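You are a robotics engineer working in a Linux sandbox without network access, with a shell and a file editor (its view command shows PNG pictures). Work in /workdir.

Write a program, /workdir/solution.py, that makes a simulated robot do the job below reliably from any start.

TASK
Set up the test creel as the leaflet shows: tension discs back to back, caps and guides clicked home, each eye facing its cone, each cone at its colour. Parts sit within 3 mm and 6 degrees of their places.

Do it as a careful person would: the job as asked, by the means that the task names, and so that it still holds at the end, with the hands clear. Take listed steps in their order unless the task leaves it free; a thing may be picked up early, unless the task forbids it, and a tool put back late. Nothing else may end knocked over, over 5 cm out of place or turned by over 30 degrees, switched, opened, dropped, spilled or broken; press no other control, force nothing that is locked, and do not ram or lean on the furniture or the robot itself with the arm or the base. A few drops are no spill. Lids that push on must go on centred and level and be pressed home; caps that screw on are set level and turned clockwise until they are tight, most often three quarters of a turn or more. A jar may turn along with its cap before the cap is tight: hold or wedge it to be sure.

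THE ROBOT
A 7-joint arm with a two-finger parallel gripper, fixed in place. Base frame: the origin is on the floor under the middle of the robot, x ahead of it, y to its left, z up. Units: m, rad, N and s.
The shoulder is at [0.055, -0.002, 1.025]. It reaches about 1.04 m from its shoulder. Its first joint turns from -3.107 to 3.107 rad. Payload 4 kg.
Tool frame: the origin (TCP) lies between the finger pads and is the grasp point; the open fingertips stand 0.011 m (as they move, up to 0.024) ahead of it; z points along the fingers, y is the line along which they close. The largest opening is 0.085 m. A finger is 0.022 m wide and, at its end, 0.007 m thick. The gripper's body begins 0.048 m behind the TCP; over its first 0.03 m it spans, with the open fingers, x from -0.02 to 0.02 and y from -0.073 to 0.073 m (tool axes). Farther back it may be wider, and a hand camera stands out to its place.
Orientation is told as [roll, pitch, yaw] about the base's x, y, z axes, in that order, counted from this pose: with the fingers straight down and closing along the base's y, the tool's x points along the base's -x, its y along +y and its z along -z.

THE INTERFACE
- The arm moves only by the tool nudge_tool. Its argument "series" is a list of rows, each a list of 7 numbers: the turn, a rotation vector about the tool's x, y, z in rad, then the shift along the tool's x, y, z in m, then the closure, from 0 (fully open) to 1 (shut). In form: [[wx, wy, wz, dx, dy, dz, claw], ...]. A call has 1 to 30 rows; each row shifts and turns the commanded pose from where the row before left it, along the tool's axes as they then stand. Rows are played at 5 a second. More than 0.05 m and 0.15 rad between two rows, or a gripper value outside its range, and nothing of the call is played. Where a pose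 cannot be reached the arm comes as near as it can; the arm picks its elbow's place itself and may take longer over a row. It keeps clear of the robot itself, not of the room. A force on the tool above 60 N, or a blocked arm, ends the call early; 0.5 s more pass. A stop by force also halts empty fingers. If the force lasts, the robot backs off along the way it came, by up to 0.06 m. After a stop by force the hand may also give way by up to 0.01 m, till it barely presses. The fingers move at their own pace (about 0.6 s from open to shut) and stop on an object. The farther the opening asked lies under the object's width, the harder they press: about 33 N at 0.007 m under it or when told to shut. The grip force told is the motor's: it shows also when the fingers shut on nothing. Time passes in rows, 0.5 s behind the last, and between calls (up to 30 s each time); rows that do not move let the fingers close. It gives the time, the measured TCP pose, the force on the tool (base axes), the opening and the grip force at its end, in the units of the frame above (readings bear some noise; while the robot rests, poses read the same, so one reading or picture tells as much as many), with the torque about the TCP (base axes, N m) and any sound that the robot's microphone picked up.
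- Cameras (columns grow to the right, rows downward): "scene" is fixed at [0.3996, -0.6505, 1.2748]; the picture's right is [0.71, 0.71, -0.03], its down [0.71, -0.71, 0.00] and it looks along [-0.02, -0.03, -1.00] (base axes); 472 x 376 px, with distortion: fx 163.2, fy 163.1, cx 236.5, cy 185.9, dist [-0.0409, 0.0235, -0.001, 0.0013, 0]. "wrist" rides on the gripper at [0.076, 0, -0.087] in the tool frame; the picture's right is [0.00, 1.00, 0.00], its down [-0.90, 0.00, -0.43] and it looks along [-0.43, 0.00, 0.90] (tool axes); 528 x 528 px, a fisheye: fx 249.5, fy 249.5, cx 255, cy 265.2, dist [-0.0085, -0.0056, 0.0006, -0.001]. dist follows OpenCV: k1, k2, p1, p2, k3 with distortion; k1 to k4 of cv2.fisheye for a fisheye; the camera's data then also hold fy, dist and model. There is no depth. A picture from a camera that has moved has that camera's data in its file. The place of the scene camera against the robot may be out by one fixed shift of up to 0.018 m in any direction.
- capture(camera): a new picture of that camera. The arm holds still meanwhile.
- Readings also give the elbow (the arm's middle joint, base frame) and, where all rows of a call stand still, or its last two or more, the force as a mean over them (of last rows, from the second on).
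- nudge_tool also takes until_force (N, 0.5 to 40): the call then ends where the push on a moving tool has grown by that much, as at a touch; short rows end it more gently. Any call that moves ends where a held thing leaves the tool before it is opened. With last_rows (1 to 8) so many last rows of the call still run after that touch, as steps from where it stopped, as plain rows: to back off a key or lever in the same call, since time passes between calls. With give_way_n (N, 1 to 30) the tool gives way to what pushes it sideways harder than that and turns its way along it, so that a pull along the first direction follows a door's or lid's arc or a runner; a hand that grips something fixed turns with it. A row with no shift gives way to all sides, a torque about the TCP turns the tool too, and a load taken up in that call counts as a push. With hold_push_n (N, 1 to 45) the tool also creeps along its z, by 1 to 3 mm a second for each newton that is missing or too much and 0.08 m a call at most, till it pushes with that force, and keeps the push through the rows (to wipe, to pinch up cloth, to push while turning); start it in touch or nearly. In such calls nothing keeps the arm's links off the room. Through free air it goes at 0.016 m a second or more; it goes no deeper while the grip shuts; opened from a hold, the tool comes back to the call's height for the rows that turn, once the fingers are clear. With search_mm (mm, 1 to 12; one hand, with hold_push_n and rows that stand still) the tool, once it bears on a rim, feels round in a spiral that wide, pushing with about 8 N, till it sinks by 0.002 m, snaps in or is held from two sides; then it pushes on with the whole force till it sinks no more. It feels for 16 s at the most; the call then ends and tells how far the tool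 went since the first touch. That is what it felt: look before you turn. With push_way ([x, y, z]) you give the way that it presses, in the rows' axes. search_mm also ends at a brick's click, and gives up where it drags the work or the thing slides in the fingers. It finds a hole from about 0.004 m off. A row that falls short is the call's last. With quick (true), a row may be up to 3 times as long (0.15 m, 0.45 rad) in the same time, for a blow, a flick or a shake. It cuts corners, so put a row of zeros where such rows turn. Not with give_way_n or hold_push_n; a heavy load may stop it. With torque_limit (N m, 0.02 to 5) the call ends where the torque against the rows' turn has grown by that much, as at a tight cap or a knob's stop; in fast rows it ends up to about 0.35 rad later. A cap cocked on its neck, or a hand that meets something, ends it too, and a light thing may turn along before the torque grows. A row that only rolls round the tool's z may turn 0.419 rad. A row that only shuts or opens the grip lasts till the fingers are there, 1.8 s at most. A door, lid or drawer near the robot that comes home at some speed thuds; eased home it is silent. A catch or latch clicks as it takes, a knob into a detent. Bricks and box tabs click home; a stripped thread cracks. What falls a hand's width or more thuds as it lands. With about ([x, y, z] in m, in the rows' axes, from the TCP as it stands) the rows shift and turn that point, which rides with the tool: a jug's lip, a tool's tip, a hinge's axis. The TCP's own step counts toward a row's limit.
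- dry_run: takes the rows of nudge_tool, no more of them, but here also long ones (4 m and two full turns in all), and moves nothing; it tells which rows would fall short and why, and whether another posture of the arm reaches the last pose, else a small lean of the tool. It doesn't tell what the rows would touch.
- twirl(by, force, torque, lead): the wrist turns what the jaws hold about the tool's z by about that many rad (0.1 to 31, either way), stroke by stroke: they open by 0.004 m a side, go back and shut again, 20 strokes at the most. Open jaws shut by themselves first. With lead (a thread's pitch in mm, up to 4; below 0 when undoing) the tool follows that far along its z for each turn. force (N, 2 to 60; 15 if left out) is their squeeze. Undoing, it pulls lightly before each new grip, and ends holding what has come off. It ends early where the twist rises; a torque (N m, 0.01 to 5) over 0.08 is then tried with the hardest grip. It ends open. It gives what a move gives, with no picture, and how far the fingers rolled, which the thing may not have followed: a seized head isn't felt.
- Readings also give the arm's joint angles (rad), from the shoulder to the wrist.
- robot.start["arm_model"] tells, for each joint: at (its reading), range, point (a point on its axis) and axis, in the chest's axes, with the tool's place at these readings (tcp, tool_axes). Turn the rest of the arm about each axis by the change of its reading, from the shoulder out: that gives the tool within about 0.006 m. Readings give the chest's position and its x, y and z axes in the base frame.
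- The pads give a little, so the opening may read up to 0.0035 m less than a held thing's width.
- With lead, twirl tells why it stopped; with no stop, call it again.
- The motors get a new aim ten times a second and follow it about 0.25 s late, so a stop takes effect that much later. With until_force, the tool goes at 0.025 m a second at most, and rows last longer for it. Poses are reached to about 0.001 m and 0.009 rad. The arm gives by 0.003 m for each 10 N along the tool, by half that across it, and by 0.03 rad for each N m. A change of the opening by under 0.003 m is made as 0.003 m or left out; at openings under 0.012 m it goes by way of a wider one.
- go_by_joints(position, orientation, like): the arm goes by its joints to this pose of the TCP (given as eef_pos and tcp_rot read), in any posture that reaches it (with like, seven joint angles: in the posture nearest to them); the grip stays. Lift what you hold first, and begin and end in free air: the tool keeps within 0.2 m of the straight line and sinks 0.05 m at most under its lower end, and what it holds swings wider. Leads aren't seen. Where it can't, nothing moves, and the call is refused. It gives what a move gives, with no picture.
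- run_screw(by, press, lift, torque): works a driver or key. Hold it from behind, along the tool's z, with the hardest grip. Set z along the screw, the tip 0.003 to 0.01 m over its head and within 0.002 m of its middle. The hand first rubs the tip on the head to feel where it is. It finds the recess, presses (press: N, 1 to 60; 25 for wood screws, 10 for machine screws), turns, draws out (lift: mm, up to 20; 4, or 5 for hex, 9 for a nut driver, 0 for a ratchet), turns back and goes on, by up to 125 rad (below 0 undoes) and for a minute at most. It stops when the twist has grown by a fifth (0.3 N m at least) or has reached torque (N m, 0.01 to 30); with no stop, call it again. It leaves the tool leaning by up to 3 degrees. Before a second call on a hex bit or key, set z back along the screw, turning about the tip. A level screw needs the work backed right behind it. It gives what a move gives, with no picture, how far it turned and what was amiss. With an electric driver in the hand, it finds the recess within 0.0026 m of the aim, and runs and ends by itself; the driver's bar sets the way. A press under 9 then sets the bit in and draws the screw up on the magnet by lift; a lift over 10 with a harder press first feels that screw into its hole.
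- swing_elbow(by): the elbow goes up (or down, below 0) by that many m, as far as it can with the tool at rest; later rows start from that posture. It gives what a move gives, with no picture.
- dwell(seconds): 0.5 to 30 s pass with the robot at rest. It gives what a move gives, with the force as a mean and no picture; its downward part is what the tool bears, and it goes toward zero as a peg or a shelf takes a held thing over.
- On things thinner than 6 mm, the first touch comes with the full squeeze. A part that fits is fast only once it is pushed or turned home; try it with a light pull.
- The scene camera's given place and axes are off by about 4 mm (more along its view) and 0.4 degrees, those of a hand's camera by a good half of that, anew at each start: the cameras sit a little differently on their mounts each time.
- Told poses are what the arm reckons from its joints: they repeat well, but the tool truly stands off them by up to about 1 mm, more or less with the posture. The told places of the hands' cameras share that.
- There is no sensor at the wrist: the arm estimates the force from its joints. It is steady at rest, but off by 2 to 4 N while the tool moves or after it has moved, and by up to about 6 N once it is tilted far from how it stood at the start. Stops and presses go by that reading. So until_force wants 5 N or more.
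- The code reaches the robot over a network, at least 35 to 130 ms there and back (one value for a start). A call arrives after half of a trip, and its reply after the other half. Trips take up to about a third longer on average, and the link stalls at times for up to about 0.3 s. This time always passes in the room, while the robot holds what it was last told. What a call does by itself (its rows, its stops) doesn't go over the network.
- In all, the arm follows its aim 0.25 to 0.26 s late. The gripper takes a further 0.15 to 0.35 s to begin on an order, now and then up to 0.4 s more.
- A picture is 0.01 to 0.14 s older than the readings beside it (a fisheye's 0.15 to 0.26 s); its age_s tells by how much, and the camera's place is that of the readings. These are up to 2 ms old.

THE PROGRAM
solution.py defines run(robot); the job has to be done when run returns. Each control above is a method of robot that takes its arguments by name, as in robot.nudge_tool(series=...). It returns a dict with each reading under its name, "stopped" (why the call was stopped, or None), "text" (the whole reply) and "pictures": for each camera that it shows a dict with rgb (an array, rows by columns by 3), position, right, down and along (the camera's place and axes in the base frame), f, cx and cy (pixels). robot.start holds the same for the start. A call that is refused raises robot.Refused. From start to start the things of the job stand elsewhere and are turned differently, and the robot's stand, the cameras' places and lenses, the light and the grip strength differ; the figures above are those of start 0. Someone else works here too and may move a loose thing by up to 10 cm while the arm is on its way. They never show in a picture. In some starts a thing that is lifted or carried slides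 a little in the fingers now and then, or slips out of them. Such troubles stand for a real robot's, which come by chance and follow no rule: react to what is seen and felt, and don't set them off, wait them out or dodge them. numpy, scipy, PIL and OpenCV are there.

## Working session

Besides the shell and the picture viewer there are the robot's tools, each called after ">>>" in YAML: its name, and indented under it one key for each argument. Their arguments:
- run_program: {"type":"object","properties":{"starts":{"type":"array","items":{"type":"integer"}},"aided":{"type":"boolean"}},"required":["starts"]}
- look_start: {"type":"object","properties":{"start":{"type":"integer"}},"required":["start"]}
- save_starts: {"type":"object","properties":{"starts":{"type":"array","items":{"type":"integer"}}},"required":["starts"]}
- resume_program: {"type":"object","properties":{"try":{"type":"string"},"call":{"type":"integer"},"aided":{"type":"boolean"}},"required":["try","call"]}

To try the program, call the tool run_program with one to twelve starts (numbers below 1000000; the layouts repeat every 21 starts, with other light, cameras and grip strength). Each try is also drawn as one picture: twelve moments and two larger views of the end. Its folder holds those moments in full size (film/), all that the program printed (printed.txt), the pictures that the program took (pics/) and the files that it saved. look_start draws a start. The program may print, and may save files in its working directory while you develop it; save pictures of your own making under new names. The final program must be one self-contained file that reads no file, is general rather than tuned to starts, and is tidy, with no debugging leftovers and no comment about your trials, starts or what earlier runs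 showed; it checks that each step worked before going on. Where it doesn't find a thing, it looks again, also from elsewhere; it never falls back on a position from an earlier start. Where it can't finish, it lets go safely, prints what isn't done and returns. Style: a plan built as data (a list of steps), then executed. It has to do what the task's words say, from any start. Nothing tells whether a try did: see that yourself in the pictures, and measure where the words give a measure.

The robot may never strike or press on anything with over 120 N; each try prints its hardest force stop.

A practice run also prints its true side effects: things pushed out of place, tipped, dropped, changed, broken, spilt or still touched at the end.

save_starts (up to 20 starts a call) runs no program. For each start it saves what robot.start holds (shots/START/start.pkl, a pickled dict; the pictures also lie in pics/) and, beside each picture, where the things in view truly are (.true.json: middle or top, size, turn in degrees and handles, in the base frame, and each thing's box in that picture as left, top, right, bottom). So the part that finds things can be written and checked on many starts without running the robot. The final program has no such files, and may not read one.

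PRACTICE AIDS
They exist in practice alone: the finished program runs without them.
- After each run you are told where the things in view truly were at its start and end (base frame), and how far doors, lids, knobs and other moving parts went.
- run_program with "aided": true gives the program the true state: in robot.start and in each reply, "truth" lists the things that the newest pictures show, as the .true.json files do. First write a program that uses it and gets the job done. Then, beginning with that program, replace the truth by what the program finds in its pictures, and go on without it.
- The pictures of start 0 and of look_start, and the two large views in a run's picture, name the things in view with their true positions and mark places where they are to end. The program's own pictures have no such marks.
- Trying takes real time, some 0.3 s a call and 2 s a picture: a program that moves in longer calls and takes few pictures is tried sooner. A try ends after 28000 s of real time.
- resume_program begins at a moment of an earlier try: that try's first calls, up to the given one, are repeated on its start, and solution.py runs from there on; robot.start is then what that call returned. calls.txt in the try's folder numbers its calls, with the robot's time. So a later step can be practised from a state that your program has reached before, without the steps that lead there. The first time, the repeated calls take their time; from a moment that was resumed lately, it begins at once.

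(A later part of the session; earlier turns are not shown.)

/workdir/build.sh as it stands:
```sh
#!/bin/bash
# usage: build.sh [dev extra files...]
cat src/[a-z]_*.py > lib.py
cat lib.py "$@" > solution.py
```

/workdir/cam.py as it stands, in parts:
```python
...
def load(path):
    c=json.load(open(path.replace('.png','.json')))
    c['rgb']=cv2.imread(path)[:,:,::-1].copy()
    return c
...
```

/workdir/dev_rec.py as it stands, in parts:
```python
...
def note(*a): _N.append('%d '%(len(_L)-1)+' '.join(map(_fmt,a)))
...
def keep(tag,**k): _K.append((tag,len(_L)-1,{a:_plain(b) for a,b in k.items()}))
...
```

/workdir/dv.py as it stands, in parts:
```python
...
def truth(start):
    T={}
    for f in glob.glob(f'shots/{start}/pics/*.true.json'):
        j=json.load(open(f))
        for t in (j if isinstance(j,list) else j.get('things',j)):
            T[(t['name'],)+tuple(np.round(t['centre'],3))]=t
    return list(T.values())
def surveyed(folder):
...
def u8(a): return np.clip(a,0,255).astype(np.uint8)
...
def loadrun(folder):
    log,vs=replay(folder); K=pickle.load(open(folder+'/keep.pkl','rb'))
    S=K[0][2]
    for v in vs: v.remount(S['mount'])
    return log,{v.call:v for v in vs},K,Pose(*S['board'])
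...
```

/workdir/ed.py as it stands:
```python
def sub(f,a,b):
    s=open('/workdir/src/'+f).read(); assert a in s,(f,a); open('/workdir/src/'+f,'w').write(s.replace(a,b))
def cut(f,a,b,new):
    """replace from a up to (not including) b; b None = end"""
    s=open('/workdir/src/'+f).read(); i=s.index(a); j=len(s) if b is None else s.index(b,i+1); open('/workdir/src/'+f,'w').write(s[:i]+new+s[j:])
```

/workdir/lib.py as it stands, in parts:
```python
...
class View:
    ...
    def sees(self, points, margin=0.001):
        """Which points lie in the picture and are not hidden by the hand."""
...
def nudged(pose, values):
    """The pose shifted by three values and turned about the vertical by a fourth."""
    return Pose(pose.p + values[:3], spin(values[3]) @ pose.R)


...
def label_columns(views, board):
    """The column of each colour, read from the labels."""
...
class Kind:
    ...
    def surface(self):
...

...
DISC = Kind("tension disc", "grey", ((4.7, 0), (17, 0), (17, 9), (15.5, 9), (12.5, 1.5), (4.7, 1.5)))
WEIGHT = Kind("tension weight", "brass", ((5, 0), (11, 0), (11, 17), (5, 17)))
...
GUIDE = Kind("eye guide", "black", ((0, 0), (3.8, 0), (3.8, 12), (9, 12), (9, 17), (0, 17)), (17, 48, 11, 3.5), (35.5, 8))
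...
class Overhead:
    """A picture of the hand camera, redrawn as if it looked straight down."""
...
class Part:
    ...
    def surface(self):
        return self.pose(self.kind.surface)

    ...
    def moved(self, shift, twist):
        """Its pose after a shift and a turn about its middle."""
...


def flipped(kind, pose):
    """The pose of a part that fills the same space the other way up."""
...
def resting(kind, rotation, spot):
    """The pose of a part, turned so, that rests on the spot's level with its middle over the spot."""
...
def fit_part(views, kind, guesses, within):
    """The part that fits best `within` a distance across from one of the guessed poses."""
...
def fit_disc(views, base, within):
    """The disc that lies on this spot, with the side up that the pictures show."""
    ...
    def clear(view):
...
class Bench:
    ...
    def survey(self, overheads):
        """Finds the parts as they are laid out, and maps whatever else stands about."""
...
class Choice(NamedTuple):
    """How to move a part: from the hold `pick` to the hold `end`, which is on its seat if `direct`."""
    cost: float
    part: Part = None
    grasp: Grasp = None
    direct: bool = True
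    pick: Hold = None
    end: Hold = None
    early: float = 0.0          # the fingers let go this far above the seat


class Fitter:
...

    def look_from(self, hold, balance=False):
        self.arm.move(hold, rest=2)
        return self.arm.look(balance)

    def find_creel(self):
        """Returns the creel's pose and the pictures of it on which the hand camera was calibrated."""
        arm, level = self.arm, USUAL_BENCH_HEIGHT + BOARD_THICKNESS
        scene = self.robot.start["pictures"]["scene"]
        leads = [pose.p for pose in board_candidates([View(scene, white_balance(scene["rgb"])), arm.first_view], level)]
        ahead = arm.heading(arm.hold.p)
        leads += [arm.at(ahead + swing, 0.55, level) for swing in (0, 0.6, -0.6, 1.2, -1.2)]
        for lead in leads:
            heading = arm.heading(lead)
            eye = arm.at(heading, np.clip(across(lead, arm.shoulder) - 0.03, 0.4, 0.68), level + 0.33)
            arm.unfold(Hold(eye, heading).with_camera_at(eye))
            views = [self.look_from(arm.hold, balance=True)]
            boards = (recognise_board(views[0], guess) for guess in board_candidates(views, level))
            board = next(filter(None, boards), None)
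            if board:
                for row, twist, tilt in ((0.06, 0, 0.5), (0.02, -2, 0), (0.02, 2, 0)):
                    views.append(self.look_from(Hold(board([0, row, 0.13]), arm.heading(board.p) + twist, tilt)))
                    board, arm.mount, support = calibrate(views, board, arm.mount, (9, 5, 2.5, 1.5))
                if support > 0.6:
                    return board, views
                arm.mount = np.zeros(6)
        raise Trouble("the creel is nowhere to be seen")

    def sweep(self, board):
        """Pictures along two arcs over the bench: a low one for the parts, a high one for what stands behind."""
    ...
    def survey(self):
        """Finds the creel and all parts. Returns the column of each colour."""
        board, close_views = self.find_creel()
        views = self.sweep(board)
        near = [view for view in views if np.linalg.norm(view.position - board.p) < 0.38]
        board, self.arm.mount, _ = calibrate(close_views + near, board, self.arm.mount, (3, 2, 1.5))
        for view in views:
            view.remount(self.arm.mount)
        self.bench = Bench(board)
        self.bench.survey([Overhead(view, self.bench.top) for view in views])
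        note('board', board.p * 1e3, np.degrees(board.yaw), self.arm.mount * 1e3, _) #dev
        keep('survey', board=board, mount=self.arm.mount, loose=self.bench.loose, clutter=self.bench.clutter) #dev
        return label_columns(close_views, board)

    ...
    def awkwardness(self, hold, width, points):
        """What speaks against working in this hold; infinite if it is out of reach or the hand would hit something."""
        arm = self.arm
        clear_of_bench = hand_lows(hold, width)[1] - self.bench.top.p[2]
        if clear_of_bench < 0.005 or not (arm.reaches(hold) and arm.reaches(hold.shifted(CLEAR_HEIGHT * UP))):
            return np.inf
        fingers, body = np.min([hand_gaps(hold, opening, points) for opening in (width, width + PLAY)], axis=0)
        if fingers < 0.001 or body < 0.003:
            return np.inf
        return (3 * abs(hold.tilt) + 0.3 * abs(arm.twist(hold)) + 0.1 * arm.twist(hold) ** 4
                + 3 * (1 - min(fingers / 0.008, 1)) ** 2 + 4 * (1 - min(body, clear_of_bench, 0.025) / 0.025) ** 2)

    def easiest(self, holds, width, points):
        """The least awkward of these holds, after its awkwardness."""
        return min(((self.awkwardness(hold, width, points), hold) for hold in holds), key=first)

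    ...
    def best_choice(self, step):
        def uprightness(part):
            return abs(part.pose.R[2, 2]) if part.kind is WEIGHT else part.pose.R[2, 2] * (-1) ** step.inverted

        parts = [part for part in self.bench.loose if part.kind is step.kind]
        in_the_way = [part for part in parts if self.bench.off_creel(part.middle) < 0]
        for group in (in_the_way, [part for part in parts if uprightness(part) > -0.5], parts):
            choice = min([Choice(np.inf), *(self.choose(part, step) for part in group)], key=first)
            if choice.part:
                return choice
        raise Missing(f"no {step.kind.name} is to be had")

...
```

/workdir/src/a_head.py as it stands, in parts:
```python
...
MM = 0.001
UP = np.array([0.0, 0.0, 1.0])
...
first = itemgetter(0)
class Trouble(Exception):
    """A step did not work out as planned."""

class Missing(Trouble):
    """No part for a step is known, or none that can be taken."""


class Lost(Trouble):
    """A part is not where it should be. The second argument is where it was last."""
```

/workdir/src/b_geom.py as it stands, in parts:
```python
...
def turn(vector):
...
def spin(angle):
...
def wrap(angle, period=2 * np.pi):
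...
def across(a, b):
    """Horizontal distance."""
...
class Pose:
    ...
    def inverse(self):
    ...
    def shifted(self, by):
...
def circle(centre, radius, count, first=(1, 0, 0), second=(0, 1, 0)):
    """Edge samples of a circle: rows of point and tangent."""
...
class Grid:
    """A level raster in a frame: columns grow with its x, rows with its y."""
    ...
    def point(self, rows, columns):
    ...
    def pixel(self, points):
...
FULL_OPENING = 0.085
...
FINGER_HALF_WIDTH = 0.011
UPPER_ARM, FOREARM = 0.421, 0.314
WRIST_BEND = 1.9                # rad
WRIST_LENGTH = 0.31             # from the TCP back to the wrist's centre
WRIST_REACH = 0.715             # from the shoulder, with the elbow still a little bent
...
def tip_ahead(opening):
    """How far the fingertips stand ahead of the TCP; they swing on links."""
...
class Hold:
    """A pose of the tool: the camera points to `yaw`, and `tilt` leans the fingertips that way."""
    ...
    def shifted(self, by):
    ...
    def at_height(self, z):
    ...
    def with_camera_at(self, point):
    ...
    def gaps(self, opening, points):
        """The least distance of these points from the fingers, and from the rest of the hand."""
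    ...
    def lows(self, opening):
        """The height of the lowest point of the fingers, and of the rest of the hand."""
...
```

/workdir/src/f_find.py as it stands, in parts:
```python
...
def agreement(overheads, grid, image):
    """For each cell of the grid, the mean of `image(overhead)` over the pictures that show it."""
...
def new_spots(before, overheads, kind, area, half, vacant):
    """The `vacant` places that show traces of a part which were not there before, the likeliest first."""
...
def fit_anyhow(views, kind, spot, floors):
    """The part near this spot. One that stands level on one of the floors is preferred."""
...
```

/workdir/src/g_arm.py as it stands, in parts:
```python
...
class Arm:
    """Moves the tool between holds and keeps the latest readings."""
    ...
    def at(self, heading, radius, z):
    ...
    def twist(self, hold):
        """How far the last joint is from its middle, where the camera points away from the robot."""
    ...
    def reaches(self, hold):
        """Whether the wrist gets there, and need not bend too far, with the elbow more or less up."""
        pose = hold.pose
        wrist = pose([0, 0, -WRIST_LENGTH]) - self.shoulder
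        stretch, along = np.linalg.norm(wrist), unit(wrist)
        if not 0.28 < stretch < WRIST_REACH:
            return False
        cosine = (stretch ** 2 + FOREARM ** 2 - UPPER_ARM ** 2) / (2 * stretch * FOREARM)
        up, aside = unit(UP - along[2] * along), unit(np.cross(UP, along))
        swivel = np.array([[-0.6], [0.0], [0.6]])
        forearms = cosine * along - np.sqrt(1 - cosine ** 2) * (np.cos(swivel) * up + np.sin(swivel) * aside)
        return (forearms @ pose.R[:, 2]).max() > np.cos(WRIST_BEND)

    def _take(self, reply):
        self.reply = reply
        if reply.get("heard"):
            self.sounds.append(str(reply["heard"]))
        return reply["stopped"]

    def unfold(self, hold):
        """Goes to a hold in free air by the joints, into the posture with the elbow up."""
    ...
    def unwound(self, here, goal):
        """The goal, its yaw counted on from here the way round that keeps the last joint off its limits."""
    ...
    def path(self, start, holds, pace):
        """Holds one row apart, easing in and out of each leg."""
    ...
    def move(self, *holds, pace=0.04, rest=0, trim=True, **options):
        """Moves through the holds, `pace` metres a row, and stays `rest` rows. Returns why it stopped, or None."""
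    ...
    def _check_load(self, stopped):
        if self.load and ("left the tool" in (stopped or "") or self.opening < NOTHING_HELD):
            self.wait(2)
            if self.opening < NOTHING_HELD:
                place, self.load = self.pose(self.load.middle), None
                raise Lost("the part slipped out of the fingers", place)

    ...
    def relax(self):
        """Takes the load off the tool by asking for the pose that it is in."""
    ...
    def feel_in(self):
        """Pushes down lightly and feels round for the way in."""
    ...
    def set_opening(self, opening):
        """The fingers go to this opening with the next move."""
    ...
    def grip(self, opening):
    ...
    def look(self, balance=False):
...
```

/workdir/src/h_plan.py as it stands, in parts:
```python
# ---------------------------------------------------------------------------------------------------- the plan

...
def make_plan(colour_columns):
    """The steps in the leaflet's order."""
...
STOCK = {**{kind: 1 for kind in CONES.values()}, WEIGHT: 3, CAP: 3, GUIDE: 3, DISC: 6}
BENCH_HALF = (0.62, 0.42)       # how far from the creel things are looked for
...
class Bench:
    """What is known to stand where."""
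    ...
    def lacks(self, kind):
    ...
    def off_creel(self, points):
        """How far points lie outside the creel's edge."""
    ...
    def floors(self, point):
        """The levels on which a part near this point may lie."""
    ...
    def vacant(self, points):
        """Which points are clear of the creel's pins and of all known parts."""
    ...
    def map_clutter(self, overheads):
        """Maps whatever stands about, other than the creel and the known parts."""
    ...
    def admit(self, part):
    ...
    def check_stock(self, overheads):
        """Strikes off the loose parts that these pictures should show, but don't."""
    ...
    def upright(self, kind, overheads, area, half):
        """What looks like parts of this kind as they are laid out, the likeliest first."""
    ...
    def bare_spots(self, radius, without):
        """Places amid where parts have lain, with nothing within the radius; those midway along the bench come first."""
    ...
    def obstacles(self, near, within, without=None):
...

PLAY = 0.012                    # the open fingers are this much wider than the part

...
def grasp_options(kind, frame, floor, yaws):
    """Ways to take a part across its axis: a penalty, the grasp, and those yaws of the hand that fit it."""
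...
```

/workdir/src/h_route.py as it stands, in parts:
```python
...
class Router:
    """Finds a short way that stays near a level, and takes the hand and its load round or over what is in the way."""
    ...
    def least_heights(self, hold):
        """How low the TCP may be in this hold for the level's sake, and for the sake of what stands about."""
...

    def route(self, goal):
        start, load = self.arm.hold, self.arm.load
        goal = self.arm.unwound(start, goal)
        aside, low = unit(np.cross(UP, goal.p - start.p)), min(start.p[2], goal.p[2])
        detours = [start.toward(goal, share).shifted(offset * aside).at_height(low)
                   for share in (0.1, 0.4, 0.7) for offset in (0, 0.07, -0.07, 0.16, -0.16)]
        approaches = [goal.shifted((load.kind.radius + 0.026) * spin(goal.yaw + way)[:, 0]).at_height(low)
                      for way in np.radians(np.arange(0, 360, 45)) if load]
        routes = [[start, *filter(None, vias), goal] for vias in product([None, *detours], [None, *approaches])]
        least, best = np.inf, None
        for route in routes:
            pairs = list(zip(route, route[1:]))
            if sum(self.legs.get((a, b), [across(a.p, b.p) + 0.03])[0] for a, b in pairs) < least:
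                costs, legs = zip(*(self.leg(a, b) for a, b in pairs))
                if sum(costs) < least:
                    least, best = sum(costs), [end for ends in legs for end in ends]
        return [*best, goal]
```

```bash
cd /workdir && cat > src/i_choose.py <<'E'
# ---------------------------------------------------------------------------------------------------- choosing holds

CLEAR_HEIGHT = 0.135            # over the bench: clear of a cone on its peg


class Choice(NamedTuple):
    """How to move a part: from the hold `pick` to the hold `end`, which is on its seat if `direct`."""
    cost: float
    part: Part = None
    width: float = None
    direct: bool = True
    pick: Hold = None
    end: Hold = None
    early: float = 0.0          # the fingers let go this far above the end


class Chooser:
    """Chooses the part for a step and the way to handle it."""

    def __init__(self, arm, bench, step):
        self.arm, self.bench, self.step = arm, bench, step

    def best(self):
        """Parts that lie on the creel come first. One that can't go to its seat as it lies is turned or moved."""
        parts = [part for part in self.bench.loose if part.kind is self.step.kind]
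        for group in ([part for part in parts if self.bench.off_creel(part.middle) < 0], parts):
            for handling in (self.to_seat, self.tip_over, self.move_aside):
                choice = min([Choice(np.inf), *map(handling, group)], key=first)
                if choice.part:
                    return choice
        raise Missing(f"no {self.step.kind.name} is to be had")

    def frames(self, part):
        """The part's poses with z the way that is to be up."""
        both = [part.pose, flipped(part.kind, part.pose)]
        return both if part.kind is WEIGHT else [both[self.step.inverted]]

    def yaws(self, point):
        return self.arm.heading(point) + np.radians(np.arange(-150, 151, 10))

    def awkwardness(self, hold, width, points):
        """What speaks against working in this hold; infinite if it is out of reach or the hand would hit something."""
        arm = self.arm
        clear_of_bench = hold.lows(width)[1] - self.bench.top.p[2]
        if clear_of_bench < 0.005 or not (arm.reaches(hold) and arm.reaches(hold.shifted(CLEAR_HEIGHT * UP))):
            return np.inf
        fingers, body = np.min([hold.gaps(opening, points) for opening in (width, width + min(PLAYS))], axis=0)
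        if fingers < 0.001 or body < 0.004:
            return np.inf
        return (3 * abs(hold.tilt) + 0.3 * abs(arm.twist(hold)) + 0.1 * arm.twist(hold) ** 4
                + 5 * (1 - min(fingers / 0.011, 1)) ** 2 + 5 * (1 - min(body, clear_of_bench, 0.027) / 0.027) ** 2)

    def easiest(self, holds, width, points):
        """The least awkward of these holds, after its awkwardness."""
        return min(((self.awkwardness(hold, width, points), hold) for hold in holds), key=first)

    def cheapest(self, part, suits, ending):
        """The cheapest choice among the grasps that suit; `ending(grasp)` gives the cost of the rest, and the rest."""
        best, points = Choice(np.inf), self.bench.obstacles(part.middle, 0.35, without=part)
        for frame in self.frames(part):
            for penalty, grasp, yaws in grasp_options(part.kind, frame, part.surface[:, 2].min(), self.yaws(frame.p)):
                holds = [grasp.hold(frame, yaw) for yaw in yaws]
                if suits(grasp) and penalty + 3 * abs(holds[0].tilt) < best.cost:
                    cost, pick = self.easiest(holds, grasp.width, points)
                    if penalty + cost < best.cost:
                        more, direct, *end = ending(grasp)
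                        best = min(best, Choice(penalty + cost + more, part, grasp.width, direct, pick, *end), key=first)
        return best

    def to_seat(self, part):
        step, seat = self.step, self.bench.seat(self.step)
        yaws = seat.yaw + np.array([-0.5, 0.5]) * np.pi if step.kind is GUIDE else self.yaws(seat.p)
        points = self.bench.obstacles(seat.p, 0.35, without=part)
        own = across(points, seat.p) < DISC.radius + MM

        def ending(grasp):
            stack = points[own & (across(points, seat.p) > grasp.width / 2 - MM), 2].max(initial=0)
            early = max(0.0, stack + MM - grasp.hold(seat, 0).lows(grasp.width)[0])
            for rise in np.arange(early, step.entry - step.seat - 0.005, 0.012):
                holds = [grasp.hold(seat.shifted(rise * UP), yaw) for yaw in yaws]
                cost, hold = self.easiest(holds, grasp.width, points[~own])
                if cost < np.inf:
                    return cost + 50 * rise, True, hold.shifted(-rise * UP), rise
            return np.inf, True

        return self.cheapest(part, lambda grasp: -0.8 < grasp.tilt < 1.4, ending)

    def tip_over(self, part):
        """Lays a part that is upside down on its side; a disc is leant so far that it falls right over."""
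        spots = self.bench.bare_spots(part.kind.radius + 0.03, part)[:12]

        def ending(grasp):
            lean, options = np.copysign(1.1 if part.kind is DISC else np.pi / 2, grasp.tilt), [(np.inf, False)]
            for rank, spot in enumerate(spots):
                holds = [grasp.hold(resting(part.kind, spin(yaw) @ turn([0, lean, 0]), spot), yaw)
                         for yaw in self.yaws(spot)[::3]]
                rise = max(0.0, spot[2] + 0.008 - holds[0].lows(grasp.width)[1])
                cost, hold = self.easiest([hold.shifted(rise * UP) for hold in holds], grasp.width,
                                          self.bench.obstacles(spot, 0.35, without=part))
                options.append((cost + 0.1 * rank + 300 * rise, False, hold.shifted(-rise * UP), rise))
            return min(options, key=first)

        upside_down = all(frame.R[2, 2] < -0.7 for frame in self.frames(part))
        return self.cheapest(part, lambda grasp: upside_down and abs(grasp.tilt) < 2.6, ending)

    def move_aside(self, part):
        """Takes a part from above to where there is room, and turns it so that the hand can lean over its top."""
        axis, local = self.frames(part)[0].R[:, 2], part.surface - part.middle
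        way = np.arctan2(axis[1], axis[0])
        on_edge = part.kind is GUIDE and abs(part.pose.R[2, 0]) > 0.5
        quarters = (1, 3) if on_edge else (0, 1, 2, 3) if abs(axis[2]) < 0.3 else (0, 2)
        yaws = self.yaws(part.middle) if part.level else way + np.multiply(quarters, np.pi / 2)
        points, picks, ends = self.bench.obstacles(part.middle, 0.35, without=part), [], [(np.inf, None)]
        for yaw, tilt in product(yaws, (0, 0.3, -0.3, 0.6)):
            x, y, _ = (local @ spin(yaw)).T
            width = np.ptp(y[np.abs(x) < FINGER_HALF_WIDTH])
            if width < FULL_OPENING - max(PLAYS):
                tips = Hold(part.middle + max(local[:, 2].min() + 1.5 * MM + 0.01 * abs(tilt), -0.012) * UP, yaw, tilt)
                hold = replace(tips, p=tips.pose(-tip_ahead(width) * UP))
                picks.append((self.awkwardness(hold, width, points), width, hold))
        cost, width, pick = min(picks, key=first)
        for rank, spot in enumerate(self.bench.bare_spots(part.kind.height / 2 + 0.03, part)[:20]):
            points = self.bench.obstacles(spot, 0.35, without=part)
            for yaw in self.arm.heading(spot) + np.array([1.3, -1.3, 2, -2]):
                place = spot - local[:, 2].min() * UP + spin(yaw - way) @ (pick.p - part.middle)
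                end = Hold(place, pick.yaw + yaw - way, pick.tilt + 0.7 * on_edge)
                ahead = min(self.awkwardness(Hold(spot + 0.03 * UP, yaw, -0.72), width, points), 20)
                ends.append((self.awkwardness(end, width, points) + ahead + 0.1 * rank, end))
        more, end = min(ends, key=first)
        return Choice(cost + more, part, width, False, pick, end)


E
python3 - <<'E'
from ed import *
sub('h_plan.py','PLAY = 0.012                    # the open fingers are this much wider than the part','PLAYS = (0.012, 0.008, 0.005)   # the open fingers are this much wider than the part, as room allows')
sub('g_arm.py','if not 0.28 < stretch < WRIST_REACH:','if not 0.28 < stretch < WRIST_REACH or abs(self.twist(hold)) > WRIST_TWIST:')
sub('b_geom.py','WRIST_BEND = 1.9                # rad','WRIST_BEND, WRIST_TWIST = 1.9, 2.75')
E
git mv 2>/dev/null; mv src/i_work.py src/j_work.py
python3 - <<'E'
from ed import *
f='j_work.py'
cut(f,'# ------','    def look_from','''# ---------------------------------------------------------------------------------------------------- looking

SURE_SCORE = 0.42               # a likeness from afar that needs no closer look
LEAST_SCORE = 0.3


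def travel(arm, bench, goal, height=CLEAR_HEIGHT):
    """Goes to a hold by a free way, at least this high over the bench."""
    route = Router(arm, bench, bench.top.p[2] + height).route(goal)
    stopped = arm.move(*route, pace=0.03 if arm.load else 0.04, rest=2)
    if stopped or np.linalg.norm(arm.pose.p - goal.p) > 0.008:
        raise Trouble(stopped or "the arm does not get there")


class Scout:
    """Takes the hand camera about, and keeps the knowledge of the bench up to date."""

    def __init__(self, arm):
        self.arm, self.bench = arm, None

''')
sub(f,'self.robot.start["pictures"]["scene"]','arm.robot.start["pictures"]["scene"]')
cut(f,'        self.bench = Bench(board)',None,'''        self.bench = bench = Bench(board, views)
        doubtful = []
        for kind in STOCK:
            for part in bench.upright(kind, bench.at_first, bench.top, BENCH_HALF):
                if part.score < SURE_SCORE:
                    doubtful.append(part)
                elif bench.lacks(kind) and bench.vacant(part.middle):
                    bench.admit(part)
        note('board', board.p * 1e3, np.degrees(board.yaw), self.arm.mount * 1e3, _, len(bench.loose)) #dev
        keep('survey', board=board, mount=self.arm.mount, loose=self.bench.loose, clutter=self.bench.clutter) #dev
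        for kind in STOCK:
            self.follow(kind, [part.middle for part in doubtful if part.kind is kind][:bench.lacks(kind) + 2])
        return label_columns(close_views, board)

    def made_free(self, hold, height):
        """The hold, lifted clear of everything and drawn toward the robot as far as it takes to reach it."""
        router = Router(self.arm, self.bench, self.bench.top.p[2] + height)
        for inward in np.arange(0, 0.3, 0.02):
            free = hold.shifted(-inward * spin(self.arm.heading(hold.p))[:, 0])
            free = free.at_height(max(free.p[2], *router.least_heights(free)))
            if self.arm.reaches(free) and free.p[2] < hold.p[2] + 0.1:
                break
        return free

    def look_at(self, point, distance, height):
        """Pictures of a point from above and from four sides, with the hand at least this high over the bench."""
        arm, bench, views = self.arm, self.bench, []
        arm.move(arm.hold.shifted(max(0.0, bench.top.p[2] + CLEAR_HEIGHT - min(arm.hold.lows(arm.opening))) * UP))
        arm.set_opening(FULL_OPENING)
        heading, radius = arm.heading(point), max(across(point, arm.shoulder), 0.4)
        for aside, out in ((0.45, 0), (0, -0.3), (0, 0.05), (0, 0.4), (-0.45, 0)):
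            eye = arm.at(heading + aside * distance / radius, radius + out * distance, bench.top.p[2] + distance)
            hold = Hold(eye, heading, np.clip(3 * (across(eye, arm.shoulder) - 0.72), 0, 0.6)).with_camera_at(eye)
            travel(arm, bench, self.made_free(hold, height), height if views else CLEAR_HEIGHT)
            views.append(arm.look())
        return views

    def look_closely(self, kind, point):
        views = self.look_at(point, 0.17, min(kind.height + 0.05, CLEAR_HEIGHT))
        keep('close', kind=kind.name, point=point, loose=self.bench.loose, seated=list(self.bench.seated.values())) #dev
        return [view for view in views if view.sees(point[None])[0]] or views

    def follow(self, kind, leads):
        """Looks closely at these places while a part of this kind is lacking."""
        for lead in leads:
            if self.bench.lacks(kind) and self.bench.vacant(lead):
                part = fit_anyhow(self.look_closely(kind, lead), kind, lead, self.bench.floors(lead))
                note('inspect', kind.name, lead * 1e3, part.middle * 1e3, int(np.degrees(np.arccos(part.pose.R[2, 2].clip(-1, 1)))), part.score) #dev
                keep('found', part=part) #dev
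                if part.score > LEAST_SCORE and self.bench.vacant(part.middle):
                    self.bench.admit(replace(part, inspected=True))

    def take_stock(self, overheads, area, half):
        bench = self.bench
        bench.check_stock(overheads)
        for kind in filter(bench.lacks, STOCK):
            self.follow(kind, new_spots(bench.at_first, overheads, kind, area, half, bench.vacant)[:bench.lacks(kind) + 2])
            if bench.lacks(kind):
                self.follow(kind, [part.middle for part in bench.upright(kind, overheads, area, half) if part.score > 0.2][:3])

    def search_near(self, point):
        bench = self.bench
        overheads = [Overhead(view, bench.top) for view in self.look_at(point, 0.25, CLEAR_HEIGHT)]
        keep('around', point=point, loose=bench.loose, seated=list(bench.seated.values())) #dev
        self.take_stock(overheads, Pose(np.r_[point[:2], bench.top.p[2]], bench.top.R), (0.22, 0.22))

    def search_everywhere(self):
        bench = self.bench
        travel(self.arm, bench, Hold(bench.board.p + 0.2 * UP, self.arm.heading(bench.board.p)))
        overheads = [Overhead(view, bench.top) for view in self.sweep(bench.board)]
        keep('swept', loose=bench.loose, seated=list(bench.seated.values())) #dev
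        bench.map_clutter(overheads)
        self.take_stock(overheads, bench.top, BENCH_HALF)

    def on_seat(self, step, views):
        """The part that fits best on the step's seat."""
        seat = self.bench.seat(step)
        turns = np.radians(np.arange(-75, 91, 15)) if step.kind is GUIDE and len(views) > 1 else [0]
        poses = [nudged(flipped(step.kind, seat) if step.inverted else seat, [0, 0, 0, yaw]) for yaw in turns]
        return fit_part(views, step.kind, poses, 2 * MM)


# ---------------------------------------------------------------------------------------------------- the work

CARRY_HEIGHT = 0.028            # a part that slips from this low over the bench does not bounce away
TOUCH = 7                       # N
GIVE = 0.7 * MM                 # of the arm, for each newton
ATTEMPTS = 9


class Fitter:
    """Carries out the steps."""

    def __init__(self, scout):
        self.scout, self.arm, self.bench = scout, scout.arm, scout.bench

    def settle(self, hold):
        """Works the tool onto a hold in free air more closely than one move does."""
        for _ in range(3):
            self.arm.move(hold, pace=0.01, rest=1)
            if across(self.arm.pose.p, hold.p) < 0.45 * MM:
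                break

    def lower(self, hold, pace=0.005, force=TOUCH):
        """Goes down to a hold, or till the hand meets something. Returns how far it stays above."""
        self.arm.move(hold, pace=pace, until_force=force)
        return self.arm.pose.p[2] - hold.p[2]

    def opening_for(self, hold, width, without=None):
        """How far the fingers can open round a part in this hold."""
        points = self.bench.obstacles(hold.p, 0.2, without)
        return width + next((play for play in PLAYS if min(hold.gaps(width + play, points)) > 0.9 * MM), min(PLAYS))

    def sight(self, part):
        """The part's pose as it shows from just above it."""
        view = self.arm.look()
        if part.kind is DISC and not part.inspected:
            seen = fit_disc([view], part.middle - DISC.height / 2 * UP, 4 * MM)
        else:
            seen = fit_part([view], part.kind, [part.pose], 5 * MM)
        note('seen', part.middle * 1e3, part.score, (seen.middle - part.middle) * 1e3, seen.score, getattr(seen, 'info', '')) #dev
        keep('seen', part=seen) #dev
        if seen.score < 0.45 * part.score or seen.pose.R[:, 2] @ part.pose.R[:, 2] < 0:
            raise Lost(f"the {part.kind.name} no longer lies as it did", part.middle)
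        return Pose(part.pose.p + seen.middle - part.middle, part.pose.R) if part.level and part.kind is not GUIDE else seen.pose

    def pick(self, choice):
        """Looks at the part from close by, and takes it."""
        arm, part, width = self.arm, choice.part, choice.width
        note('choice', choice.direct, choice.cost, 'tilt', choice.pick.tilt, choice.end.tilt, 'twist', arm.twist(choice.pick), arm.twist(choice.end), 'w', width * 1e3, 'early', choice.early * 1e3) #dev
        hover = (part.surface[:, 2].max() - choice.pick.lows(width)[0] + 0.012) * UP
        arm.set_opening(self.opening_for(choice.pick, width, part))
        travel(arm, self.bench, choice.pick.shifted(hover))
        self.bench.loose.remove(part)
        pose = self.sight(part)
        change = pose @ part.pose.inverse()
        hold = Hold(change(choice.pick.p), choice.pick.yaw + change.yaw, choice.pick.tilt)
        self.settle(hold.shifted(hover))
        if self.lower(hold) > 0.003 and self.lower(hold, 0.002) > 0.003:
            raise Lost("the fingers met something on their way down", part.middle)
        arm.grip(0.0)
        note('grip', arm.opening * 1e3, arm.reply['finger_force'], hold.pose.local(arm.pose.p) * 1e3) #dev
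        if abs(arm.opening - width + 0.001) > 0.004:
            arm.grip(max(width, arm.opening) + min(PLAYS))
            raise Lost("the fingers did not close on the part", part.middle)
        held = Part(part.kind, arm.pose.inverse() @ pose)
        arm.load = Part(part.kind, held.pose.shifted([0, -held.middle[1], 0]))
        return hold

    def carry(self, hold):
        """Lifts the held part and takes it to a hold."""
        if self.arm.move(self.arm.hold.shifted(0.02 * UP), pace=0.008):
            raise Trouble("the part does not come up")
        travel(self.arm, self.bench, hold, CARRY_HEIGHT)

    def let_go(self, rise):
        """Opens the fingers and lifts them off."""
        arm = self.arm
        arm.load = None
        arm.grip(max(self.opening_for(arm.hold, arm.opening), arm.opening + PLAYS[1]))
        arm.move(arm.hold.shifted(rise * UP), pace=0.015, rest=2)

    def set_down(self, hold):
        """Puts the held part down, and looks how it has come to lie."""
        kind, place = self.arm.load.kind, hold.pose(self.arm.load.middle)
        self.carry(hold.shifted(0.02 * UP))
        self.lower(hold, 0.003, 5)
        self.arm.relax()
        self.let_go(0.04)
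        self.scout.follow(kind, [place])
        if self.bench.lacks(kind):
            raise Lost("the part did not stay where it was put", place)

    def press(self, forces, reach):
        """Presses down till something clicks, harder each time. Returns whether it did."""
        arm, start = self.arm, self.arm.hold
        for force in forces:
            if "snap" in arm.sounds or arm.pose.p[2] < start.p[2] - reach:
                break
            self.lower(start.shifted(-(reach + GIVE * force) * UP), 0.002, min(force, 40))
            if force > 40 and "snap" not in arm.sounds:
                self.lower(start.shifted(-(reach + GIVE * force) * UP), 0.001, force - 40)
            note('press', force, (arm.pose.p - start.p) * 1e3, arm.force, arm.sounds, bool(arm.reply['stopped'])) #dev
            arm.relax()
        return "snap" in arm.sounds

    def mount(self, step, choice):
        """Carries the held part to its place, threads it and lets go. Returns whether it clicked."""
        arm, seat = self.arm, self.bench.seat(step)
        middle = seat(step.kind.height / 2 * UP)
        home = choice.end.shifted(middle - choice.end.pose(arm.load.middle))
        entry = step.entry - step.seat
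        self.carry(home.shifted((entry + 0.008) * UP))
        self.settle(home.shifted((entry + 0.005) * UP))
        arm.sounds.clear()
        miss = self.lower(home.shifted(max(entry - 0.014, choice.early) * UP), 0.002)
        note('thread', across(arm.pose.p, home.p) * 1e3, miss * 1e3, arm.force) #dev
        if miss > 0.003:
            arm.feel_in()
            note('SEARCH', (arm.pose.p - home.p) * 1e3) #dev
            home = arm.hold.at_height(home.p[2])
        miss = self.lower(home.shifted(choice.early * UP))
        note('down', miss * 1e3, arm.force) #dev
        if miss + choice.early > entry - 0.003:
            raise Trouble("the part does not go on")
        clicked = step.clicks and self.press([25 if abs(home.tilt) < 0.5 else 12], 0.003)
        top = max(self.bench.board.p[2] + step.entry, middle[2] + step.kind.height / 2)
        self.let_go(top + 0.012 - arm.hold.lows(choice.width)[0])
        return clicked

    def press_home(self, step):
        """Presses a part that sits on its seat with the shut fingertips."""
        arm, seat = self.arm, self.bench.seat(step)
        tips = Hold(seat((step.kind.height + tip_ahead(0)) * UP), seat.yaw - np.pi / 2)
        arm.set_opening(0.0)
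        travel(arm, self.bench, tips.shifted(0.014 * UP), CARRY_HEIGHT)
        arm.sounds.clear()
        self.lower(tips.shifted(0.001 * UP), 0.002)
        clicked = self.press([25, 40, 52], 0.004)
        proud = arm.pose.p[2] - tips.p[2]
        arm.move(tips.shifted(0.018 * UP), pace=0.01)
        arm.grip(0.04)
        if not clicked and abs(proud) > 0.003:
            raise Trouble("the part does not click home")

    def confirm(self, step, views, clicked=False):
        """Books the step's part as seated if the pictures show it so, after pressing it home if need be."""
        seat, seen = self.bench.seat(step), self.scout.on_seat(step, views)
        note('seated', seat.local(seen.pose.p) * 1e3, np.degrees(wrap(seen.pose.yaw - seat.yaw)), seen.score, len(views), 't', self.arm.reply['time_s']) #dev
        keep('seated', part=seen) #dev
        if seen.score < (0.12 if step.kind is DISC and len(views) == 1 else 0.25):
            return False
        if step.kind is GUIDE and abs(wrap(seen.pose.yaw - seat.yaw)) > 0.07:
            self.bench.admit(replace(seen, inspected=True))
            raise Trouble("the eye does not face its cone")
        self.bench.seated[step] = seen
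        if step.clicks and not clicked:
            try:
                self.press_home(step)
            finally:
                del self.bench.seated[step]
            return self.confirm(step, [self.arm.look()], clicked=True)
        return True

    def attempt(self, step):
        """Takes a part to its seat, or one move nearer to that."""
        choice = Chooser(self.arm, self.bench, step).best()
        origin = self.pick(choice)
        if not choice.direct:
            return self.set_down(choice.end.shifted(choice.early * UP))
        try:
            clicked = self.mount(step, choice)
        finally:
            if self.arm.load:
                self.set_down(origin)
        if not self.confirm(step, [self.arm.look()], clicked):
            raise Lost("the part is not to be seen on its seat", self.bench.seat(step).p)

    def recover(self, step, place):
        """Looks for a lost part: on its seat, round the place where it was last, then all over the bench."""
        seat = self.bench.seat(step)
        if place is not None:
            if across(place, seat.p) < 0.03 and self.confirm(step, self.scout.look_closely(step.kind, seat.p)):
                return
            self.scout.search_near(place)
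        if place is None or self.bench.lacks(step.kind):
            self.scout.search_everywhere()

    def carry_out(self, step):
        note('==', step.name) #dev
        trouble = None
        for _ in range(ATTEMPTS):
            try:
                if isinstance(trouble, Lost):
                    self.recover(step, trouble.place)
                if step not in self.bench.seated:
                    self.attempt(step)
                if step in self.bench.seated:
                    return
                trouble = None
            except Trouble as latest:
                trouble = latest
                print(f"{step.name}: {trouble}")
                note('TROUBLE', trouble) #dev
        raise trouble or Trouble("the part does not come to lie right")


def run(robot):
    scout = Scout(Arm(robot))
    plan = make_plan(scout.survey())
    fitter = Fitter(scout)
    for step in plan:
        try:
            fitter.carry_out(step)
        except Trouble as trouble:
            print('FAILED', step.name, trouble)
            return
''')
cut('a_head.py','class Missing',None,'''class Lost(Trouble):
    """A part is not where it should be."""

    def __init__(self, message, place=None):
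        super().__init__(message)
        self.place = place                  # where it was last, if that is known


''')
sub('i_choose.py','raise Missing(','raise Lost(')
sub('g_arm.py','self.sounds.append(str(reply["heard"]))','self.sounds += str(reply["heard"]).split(", ")')
E
cat > t8.py <<'E'
from dv import *
import lib
B,vs=surveyed('runs/009_start8')
t=time.time(); b=Bench(B,vs[5:31])
for kind in STOCK:
    for p in b.upright(kind,b.at_first,b.top,BENCH_HALF):
        if p.score>.3 and b.lacks(kind) and b.vacant(p.middle): b.admit(p)
print(time.time()-t,len(b.clutter),np.round([p.score for p in b.loose],2).tolist())
class R: start=pickle.load(open('shots/8/start.pkl','rb'))
arm=Arm(R)
def desc(c): return '%s%.0f:%.1f %.1f/%.1f %.1f e%.0f'%('' if c.direct else '*',c.cost,c.pick.tilt,arm.twist(c.pick),c.end.tilt,arm.twist(c.end),c.early*1e3)
for s in make_plan(dict(pink=.1,teal=0,yellow=-.1)):
    t=time.time(); C=Chooser(arm,b,s); c=C.best(); p=c.part; t1=time.time()
    arm.hold=c.pick.shifted(.02*UP); arm.load=Part(p.kind,c.pick.pose.inverse()@p.pose); arm.reply=dict(width=c.width); arm.claw=1; b.loose.remove(p)
    r=Router(arm,b,b.top.p[2]+.028).route(c.end.shifted((s.entry-s.seat+.008)*UP)); 
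    print(s.name,desc(c),round(t1-t,1),round(time.time()-t1,1),[(int(1e3*across(x.p,y.p)),int(1e3*(x.p[2]-c.pick.p[2]))) for x,y in zip(r[::2],r[1::2])],len(arm.path(arm.hold,r,.03))); arm.load=None
    if s.column==0:
      keepl=b.loose
      for lean in (np.pi/2,np.pi)[:1 if s.kind.height>.02 else 2]:
        o=[];t=time.time()
        for a in np.arange(0,6.2,np.pi/3)[:8 if lean<2 else 1]:
          q=Part(s.kind,resting(s.kind,spin(a+B.yaw)@turn([lean+np.pi*s.inverted+.17*(s.kind is GUIDE),0,0]),b.board([.05,.04,0])))
          b.loose=[x for x in keepl if x.kind is not s.kind]+[q]
          try: o.append(desc(C.best()))
          except Lost: o.append('none')
        print('    ',o,round(time.time()-t,1))
      b.loose=keepl
    b.seated[s]=Part(s.kind,b.seat(s))
E
./build.sh dev_rec.py; OMP_NUM_THREADS=1 python3 t8.py
```

```text
12.017648220062256 9212 [0.62, 0.42, 0.51, 0.69, 0.64, 0.47, 0.79, 0.76, 0.73, 0.59, 0.55, 0.53, 0.79, 0.78, 0.7, 0.64, 0.6, 0.56]
left lower disc 0:-0.0 0.0/-0.0 0.0 e0 0.4 0.4 [(145, 27), (169, 27), (43, 78)] 25
left upper disc 0:-0.0 0.0/-0.0 0.0 e0 0.4 0.3 [(83, 28), (88, 37), (43, 79)] 21
middle lower disc 0:-0.0 0.0/-0.0 0.0 e0 0.3 0.4 [(211, 35), (42, 79)] 23
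     ['*7:0.0 1.5/0.0 0.3 e0', '11:-0.5 0.9/1.1 -0.2 e14', '*10:0.0 -1.2/0.0 -1.1 e0', '17:1.0 -0.1/-0.6 -2.1 e1', '*10:0.0 0.9/0.0 -1.1 e0', '11:-0.5 -1.1/1.1 -0.2 e14'] 1.5
     ['*28:1.0 -0.7/-1.1 1.5 e41'] 0.8
right lower disc 1:0.1 0.0/0.1 0.0 e0 0.2 1.2 [(200, 27), (277, 34), (42, 78)] 32
middle upper disc 0:-0.0 0.0/-0.0 0.0 e0 0.2 0.7 [(239, 28), (78, 37), (42, 79)] 26
     ['*7:0.0 1.5/0.0 0.3 e0', '10:-0.5 0.9/1.1 0.2 e11', '*10:0.0 -1.2/0.0 -1.1 e0', '12:1.0 -0.1/-0.6 1.4 e9', '*10:0.0 0.9/0.0 -1.1 e0', '10:-0.5 -1.1/1.1 0.2 e11'] 1.2
     ['*28:1.0 -0.7/-1.1 1.5 e41'] 0.9
right upper disc 0:-0.0 1.0/-0.0 0.0 e0 0.3 0.8 [(75, 28), (252, 40), (43, 79)] 28
left weight 0:-0.0 0.0/-0.0 0.0 e4 0.8 0.9 [(242, 28), (94, 35), (37, 79)] 28
middle weight 2:0.1 0.9/0.1 0.0 e4 0.7 0.9 [(107, 45), (106, 45), (37, 79)] 27
     ['14:0.8 -0.1/-0.8 1.2 e14', '12:-0.4 0.9/1.2 -0.4 e14', '12:-0.4 -1.1/1.2 -0.4 e14', '14:0.8 -0.1/-0.8 1.2 e14', '12:-0.4 0.9/1.2 -0.4 e14', '12:-0.4 -1.1/1.2 -0.4 e14'] 1.3
     ['4:-0.0 1.2/-0.0 0.0 e4'] 1.0
right weight 4:0.6 0.0/0.6 0.0 e5 0.3 2.7 [(388, 35), (204, 35), (37, 79)] 37
left cap 0:-0.0 0.0/-0.0 0.0 e0 0.3 0.9 [(239, 28), (87, 35), (35, 79)] 26
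middle cap 0:-0.0 0.2/-0.0 0.0 e0 0.2 0.9 [(224, 28), (87, 35), (35, 79)] 26
     ['*10:0.3 -0.1/0.3 1.3 e0', '12:-0.2 0.9/1.3 -0.4 e0', '*12:-0.3 -1.1/-0.3 -1.8 e0', '13:0.8 -0.1/-0.8 -1.4 e0', '*13:-0.3 0.9/-0.3 -1.8 e0', '12:-0.3 -1.2/1.3 -0.4 e0'] 0.8
     ['*12:1.0 0.5/-0.6 -1.5 e0'] 1.0
right cap 0:-0.0 -0.5/-0.0 0.0 e0 0.1 0.9 [(215, 28), (85, 35), (34, 79)] 26
left guide 2:-0.0 0.3/-0.0 -0.2 e0 0.1 0.5 [(148, 20), (179, 20), (36, 25)] 21
middle guide 2:-0.0 0.4/-0.0 -0.0 e0 0.1 0.3 [(115, 20), (173, 25)] 16
     ['*9:0.0 1.5/0.0 0.3 e0', 'none', '*13:-0.3 -1.1/-0.3 -1.8 e0', '*9:0.0 1.5/0.0 -0.3 e0', 'none', '*12:-0.3 -1.1/-0.3 1.3 e0'] 1.2
right guide 9:0.8 0.5/0.8 0.2 e0 0.0 0.4 [(24, 35), (187, 20), (36, 25)] 27
yellow cone 1:0.2 0.0/0.2 0.0 e0 0.1 0.4 [(111, 28), (47, 86)] 16
teal cone 1:0.1 0.0/0.1 -0.3 e0 0.1 1.6 [(350, 27), (208, 86)] 28
     ['none', 'none', 'none', '12:0.8 -0.1/-0.8 1.5 e0', 'none', '13:-0.2 -1.1/1.3 0.0 e24'] 1.5
pink cone 3:0.5 0.0/0.5 -0.4 e0 0.3 1.6 [(234, 29), (265, 88), (50, 87)] 32
```

```bash
cd /workdir && python3 - <<'E'
from ed import *
cut('i_choose.py','    def best(self)','    def frames','''    def best(self, moves):
        """Parts that lie on the creel come first. One that is awkward to work on as it lies is moved aside first,
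        though less readily the more moves the step has taken already."""
        parts = [part for part in self.bench.loose if part.kind is self.step.kind]
        for group in ([part for part in parts if self.bench.off_creel(part.middle) < 0], parts):
            choices = []
            for handling in (self.to_seat, self.tip_over, self.move_aside):
                choices.append(min([Choice(np.inf), *map(handling, group)], key=first))
                if choices[-1].cost < TOLERABLE + 1.5 * moves:
                    return choices[-1]
            for choice in reversed(choices):
                if choice.cost < np.inf:
                    return choice
        raise Lost(f"no {self.step.kind.name} is to be had")

''')
sub('i_choose.py','clear of a cone on its peg\n','clear of a cone on its peg\nTOLERABLE = 10                  # awkwardness\n')
sub('h_route.py','''    def route(self, goal):
        start, load = self.arm.hold, self.arm.load
        goal = self.arm.unwound(start, goal)''','''    def route(self, start, goal):
        load, goal = self.arm.load, self.arm.unwound(start, goal)''')
f='j_work.py'
cut(f,'def travel(','class Scout','''def travel(arm, bench, goal, height=CLEAR_HEIGHT):
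    """Goes to a hold by a free way, at least this high over the bench. A load is first eased off its place."""
    start = arm.hold.shifted(0.02 * UP) if arm.load else arm.hold
    route = Router(arm, bench, bench.top.p[2] + height).route(start, goal)
    stopped = (arm.load and arm.move(start, pace=0.008)) or arm.move(*route, pace=0.03 if arm.load else 0.04, rest=2)
    if stopped or np.linalg.norm(arm.pose.p - goal.p) > 0.008:
        raise Trouble(stopped or "the arm does not get there")


''')
cut(f,'    def carry(self','    def let_go','''    def carry(self, hold):
        travel(self.arm, self.bench, hold, CARRY_HEIGHT)

''')
sub(f,'def attempt(self, step):','def attempt(self, step, moves):')
sub(f,'step).best()','step).best(moves)')
sub(f,'for _ in range(ATTEMPTS)','for moves in range(ATTEMPTS)')
sub(f,'self.attempt(step)','self.attempt(step, moves)')
E
cat > dev_probe.py <<'E'

def run(robot):
    arm=Arm(robot); h=-0.3
    p=np.array([0.60,-0.60,0.90]); yaw=np.radians(-135)
    p=np.array([0.86,-0.20,0.90])
    for spot,yaw,tilts in (([0.42,-0.60],-0.8,(1.25,1.45)),):
      pass
    p=np.array([0.55,0.62,0.92]); yaw=arm.heading(p)+0.5
    arm.unfold(Hold(p+.1*UP,yaw)); arm.grip(.02); arm.look()
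    for t in (0,1.0,1.2,1.35,1.5):
        H=Hold(p,yaw,t); arm.move(H)
        z=p[2]-min(H.lows(.02))+.74
        arm.move(H.at_height(z+.01)); s=arm.move(H.at_height(z-.04),pace=.002,until_force=5)
        print(t,np.round(np.subtract(Hold(arm.pose.p,yaw,t).lows(.02),.74)*1e3,1),bool(s),arm.force,arm.reply['wrist_torque']); arm.move(H)
E
./build.sh dev_probe.py; python3 -c "
from dv import *
np.set_printoptions(precision=2)
for s in (7,8,9): print([(t['name'][-6:],t['centre'][:2]) for t in truth(s) if t['centre'][1]>.3])"
```

```text
[('n disc', [0.399, 0.343]), ('n disc', [0.679, 0.393]), ('weight', [0.4, 0.451]), ('n disc', [0.535, 0.335]), ('n disc', [0.585, 0.389]), ('weight', [0.712, 0.306]), ('n disc', [0.656, 0.336])]
[]
[]
```

View /workdir/shots/7/pics/000_scene.png

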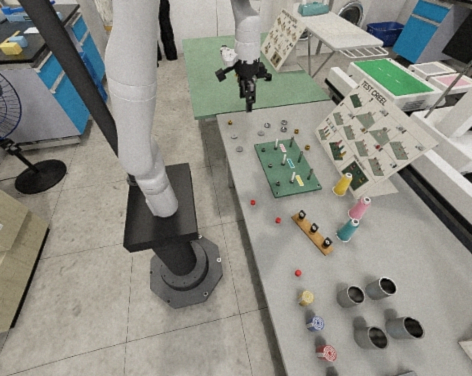

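```bash
cd /workdir && python3 -c "
from dv import *
for s in (7,2): print([(t['name'][-6:],t['centre'][:2]) for t in truth(s) if 'disc' not in t['name'] and 'weig' not in t['name']])"
```

```text
[('e cone', [0.74, -0.19]), ('e cone', [0.657, -0.255]), ('e cone', [0.737, -0.078]), ('st cap', [0.387, -0.057]), (' guide', [0.534, -0.165]), ('st cap', [0.455, -0.152]), (' guide', [0.554, -0.221])]
[('e cone', [0.248, -0.695]), ('e cone', [0.264, -0.835]), ('e cone', [0.277, -0.596]), ('st cap', [0.178, -0.391]), (' guide', [0.209, -0.568]), ('st cap', [0.113, -0.415]), (' guide', [0.155, -0.594])]
```

```bash
cd /workdir && cat > t15.py <<'E'
from dv import *
import sys
ims=[]
for f in sorted(sum([glob.glob(a+'/keep.pkl') for a in sys.argv[1:]],[])):
    log,V,K,B=loadrun(f[:-9]); top=B.shifted(-.014*UP); G=Grid(top,(.7,.36),.002)
    O=[Overhead(v,top) for i,v in V.items() if 10<i<63]
    im=u8(np.dstack([agreement(O,G,lambda t:t.rgb[...,c]) for c in range(3)]))
    C=K[0][2]['clutter']; C=C[C[:,2]>.755]; C=C[np.argsort(C[:,2])]
    for c,q in zip(C,G.pixel(C)): cv2.circle(im,(int(q[0]),int(q[1])),1,[int(x) for x in cv2.applyColorMap(np.uint8([[min(255,(c[2]-.74)*1500)]]),cv2.COLORMAP_JET)[0,0][::-1]],-1)
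    for t in K[0][2]['loose']:
        p=part(t); q=G.pixel(p.middle); cv2.circle(im,(int(q[0]),int(q[1])),int(p.kind.radius/.002)+2,(255,0,255),1)
    im=im[:,::-1].copy(); cv2.putText(im,f[5:-9],(5,350),0,.5,(255,255,0)); ims.append(im)
ims+=[0*ims[0]]*(len(ims)%2)
cv2.imwrite('v/a.png',np.vstack([np.hstack(ims[i:i+2]) for i in range(0,len(ims),2)])[:,:,::-1])
E
OMP_NUM_THREADS=1 python3 t15.py runs/011_*
```

```text
(no output)
```

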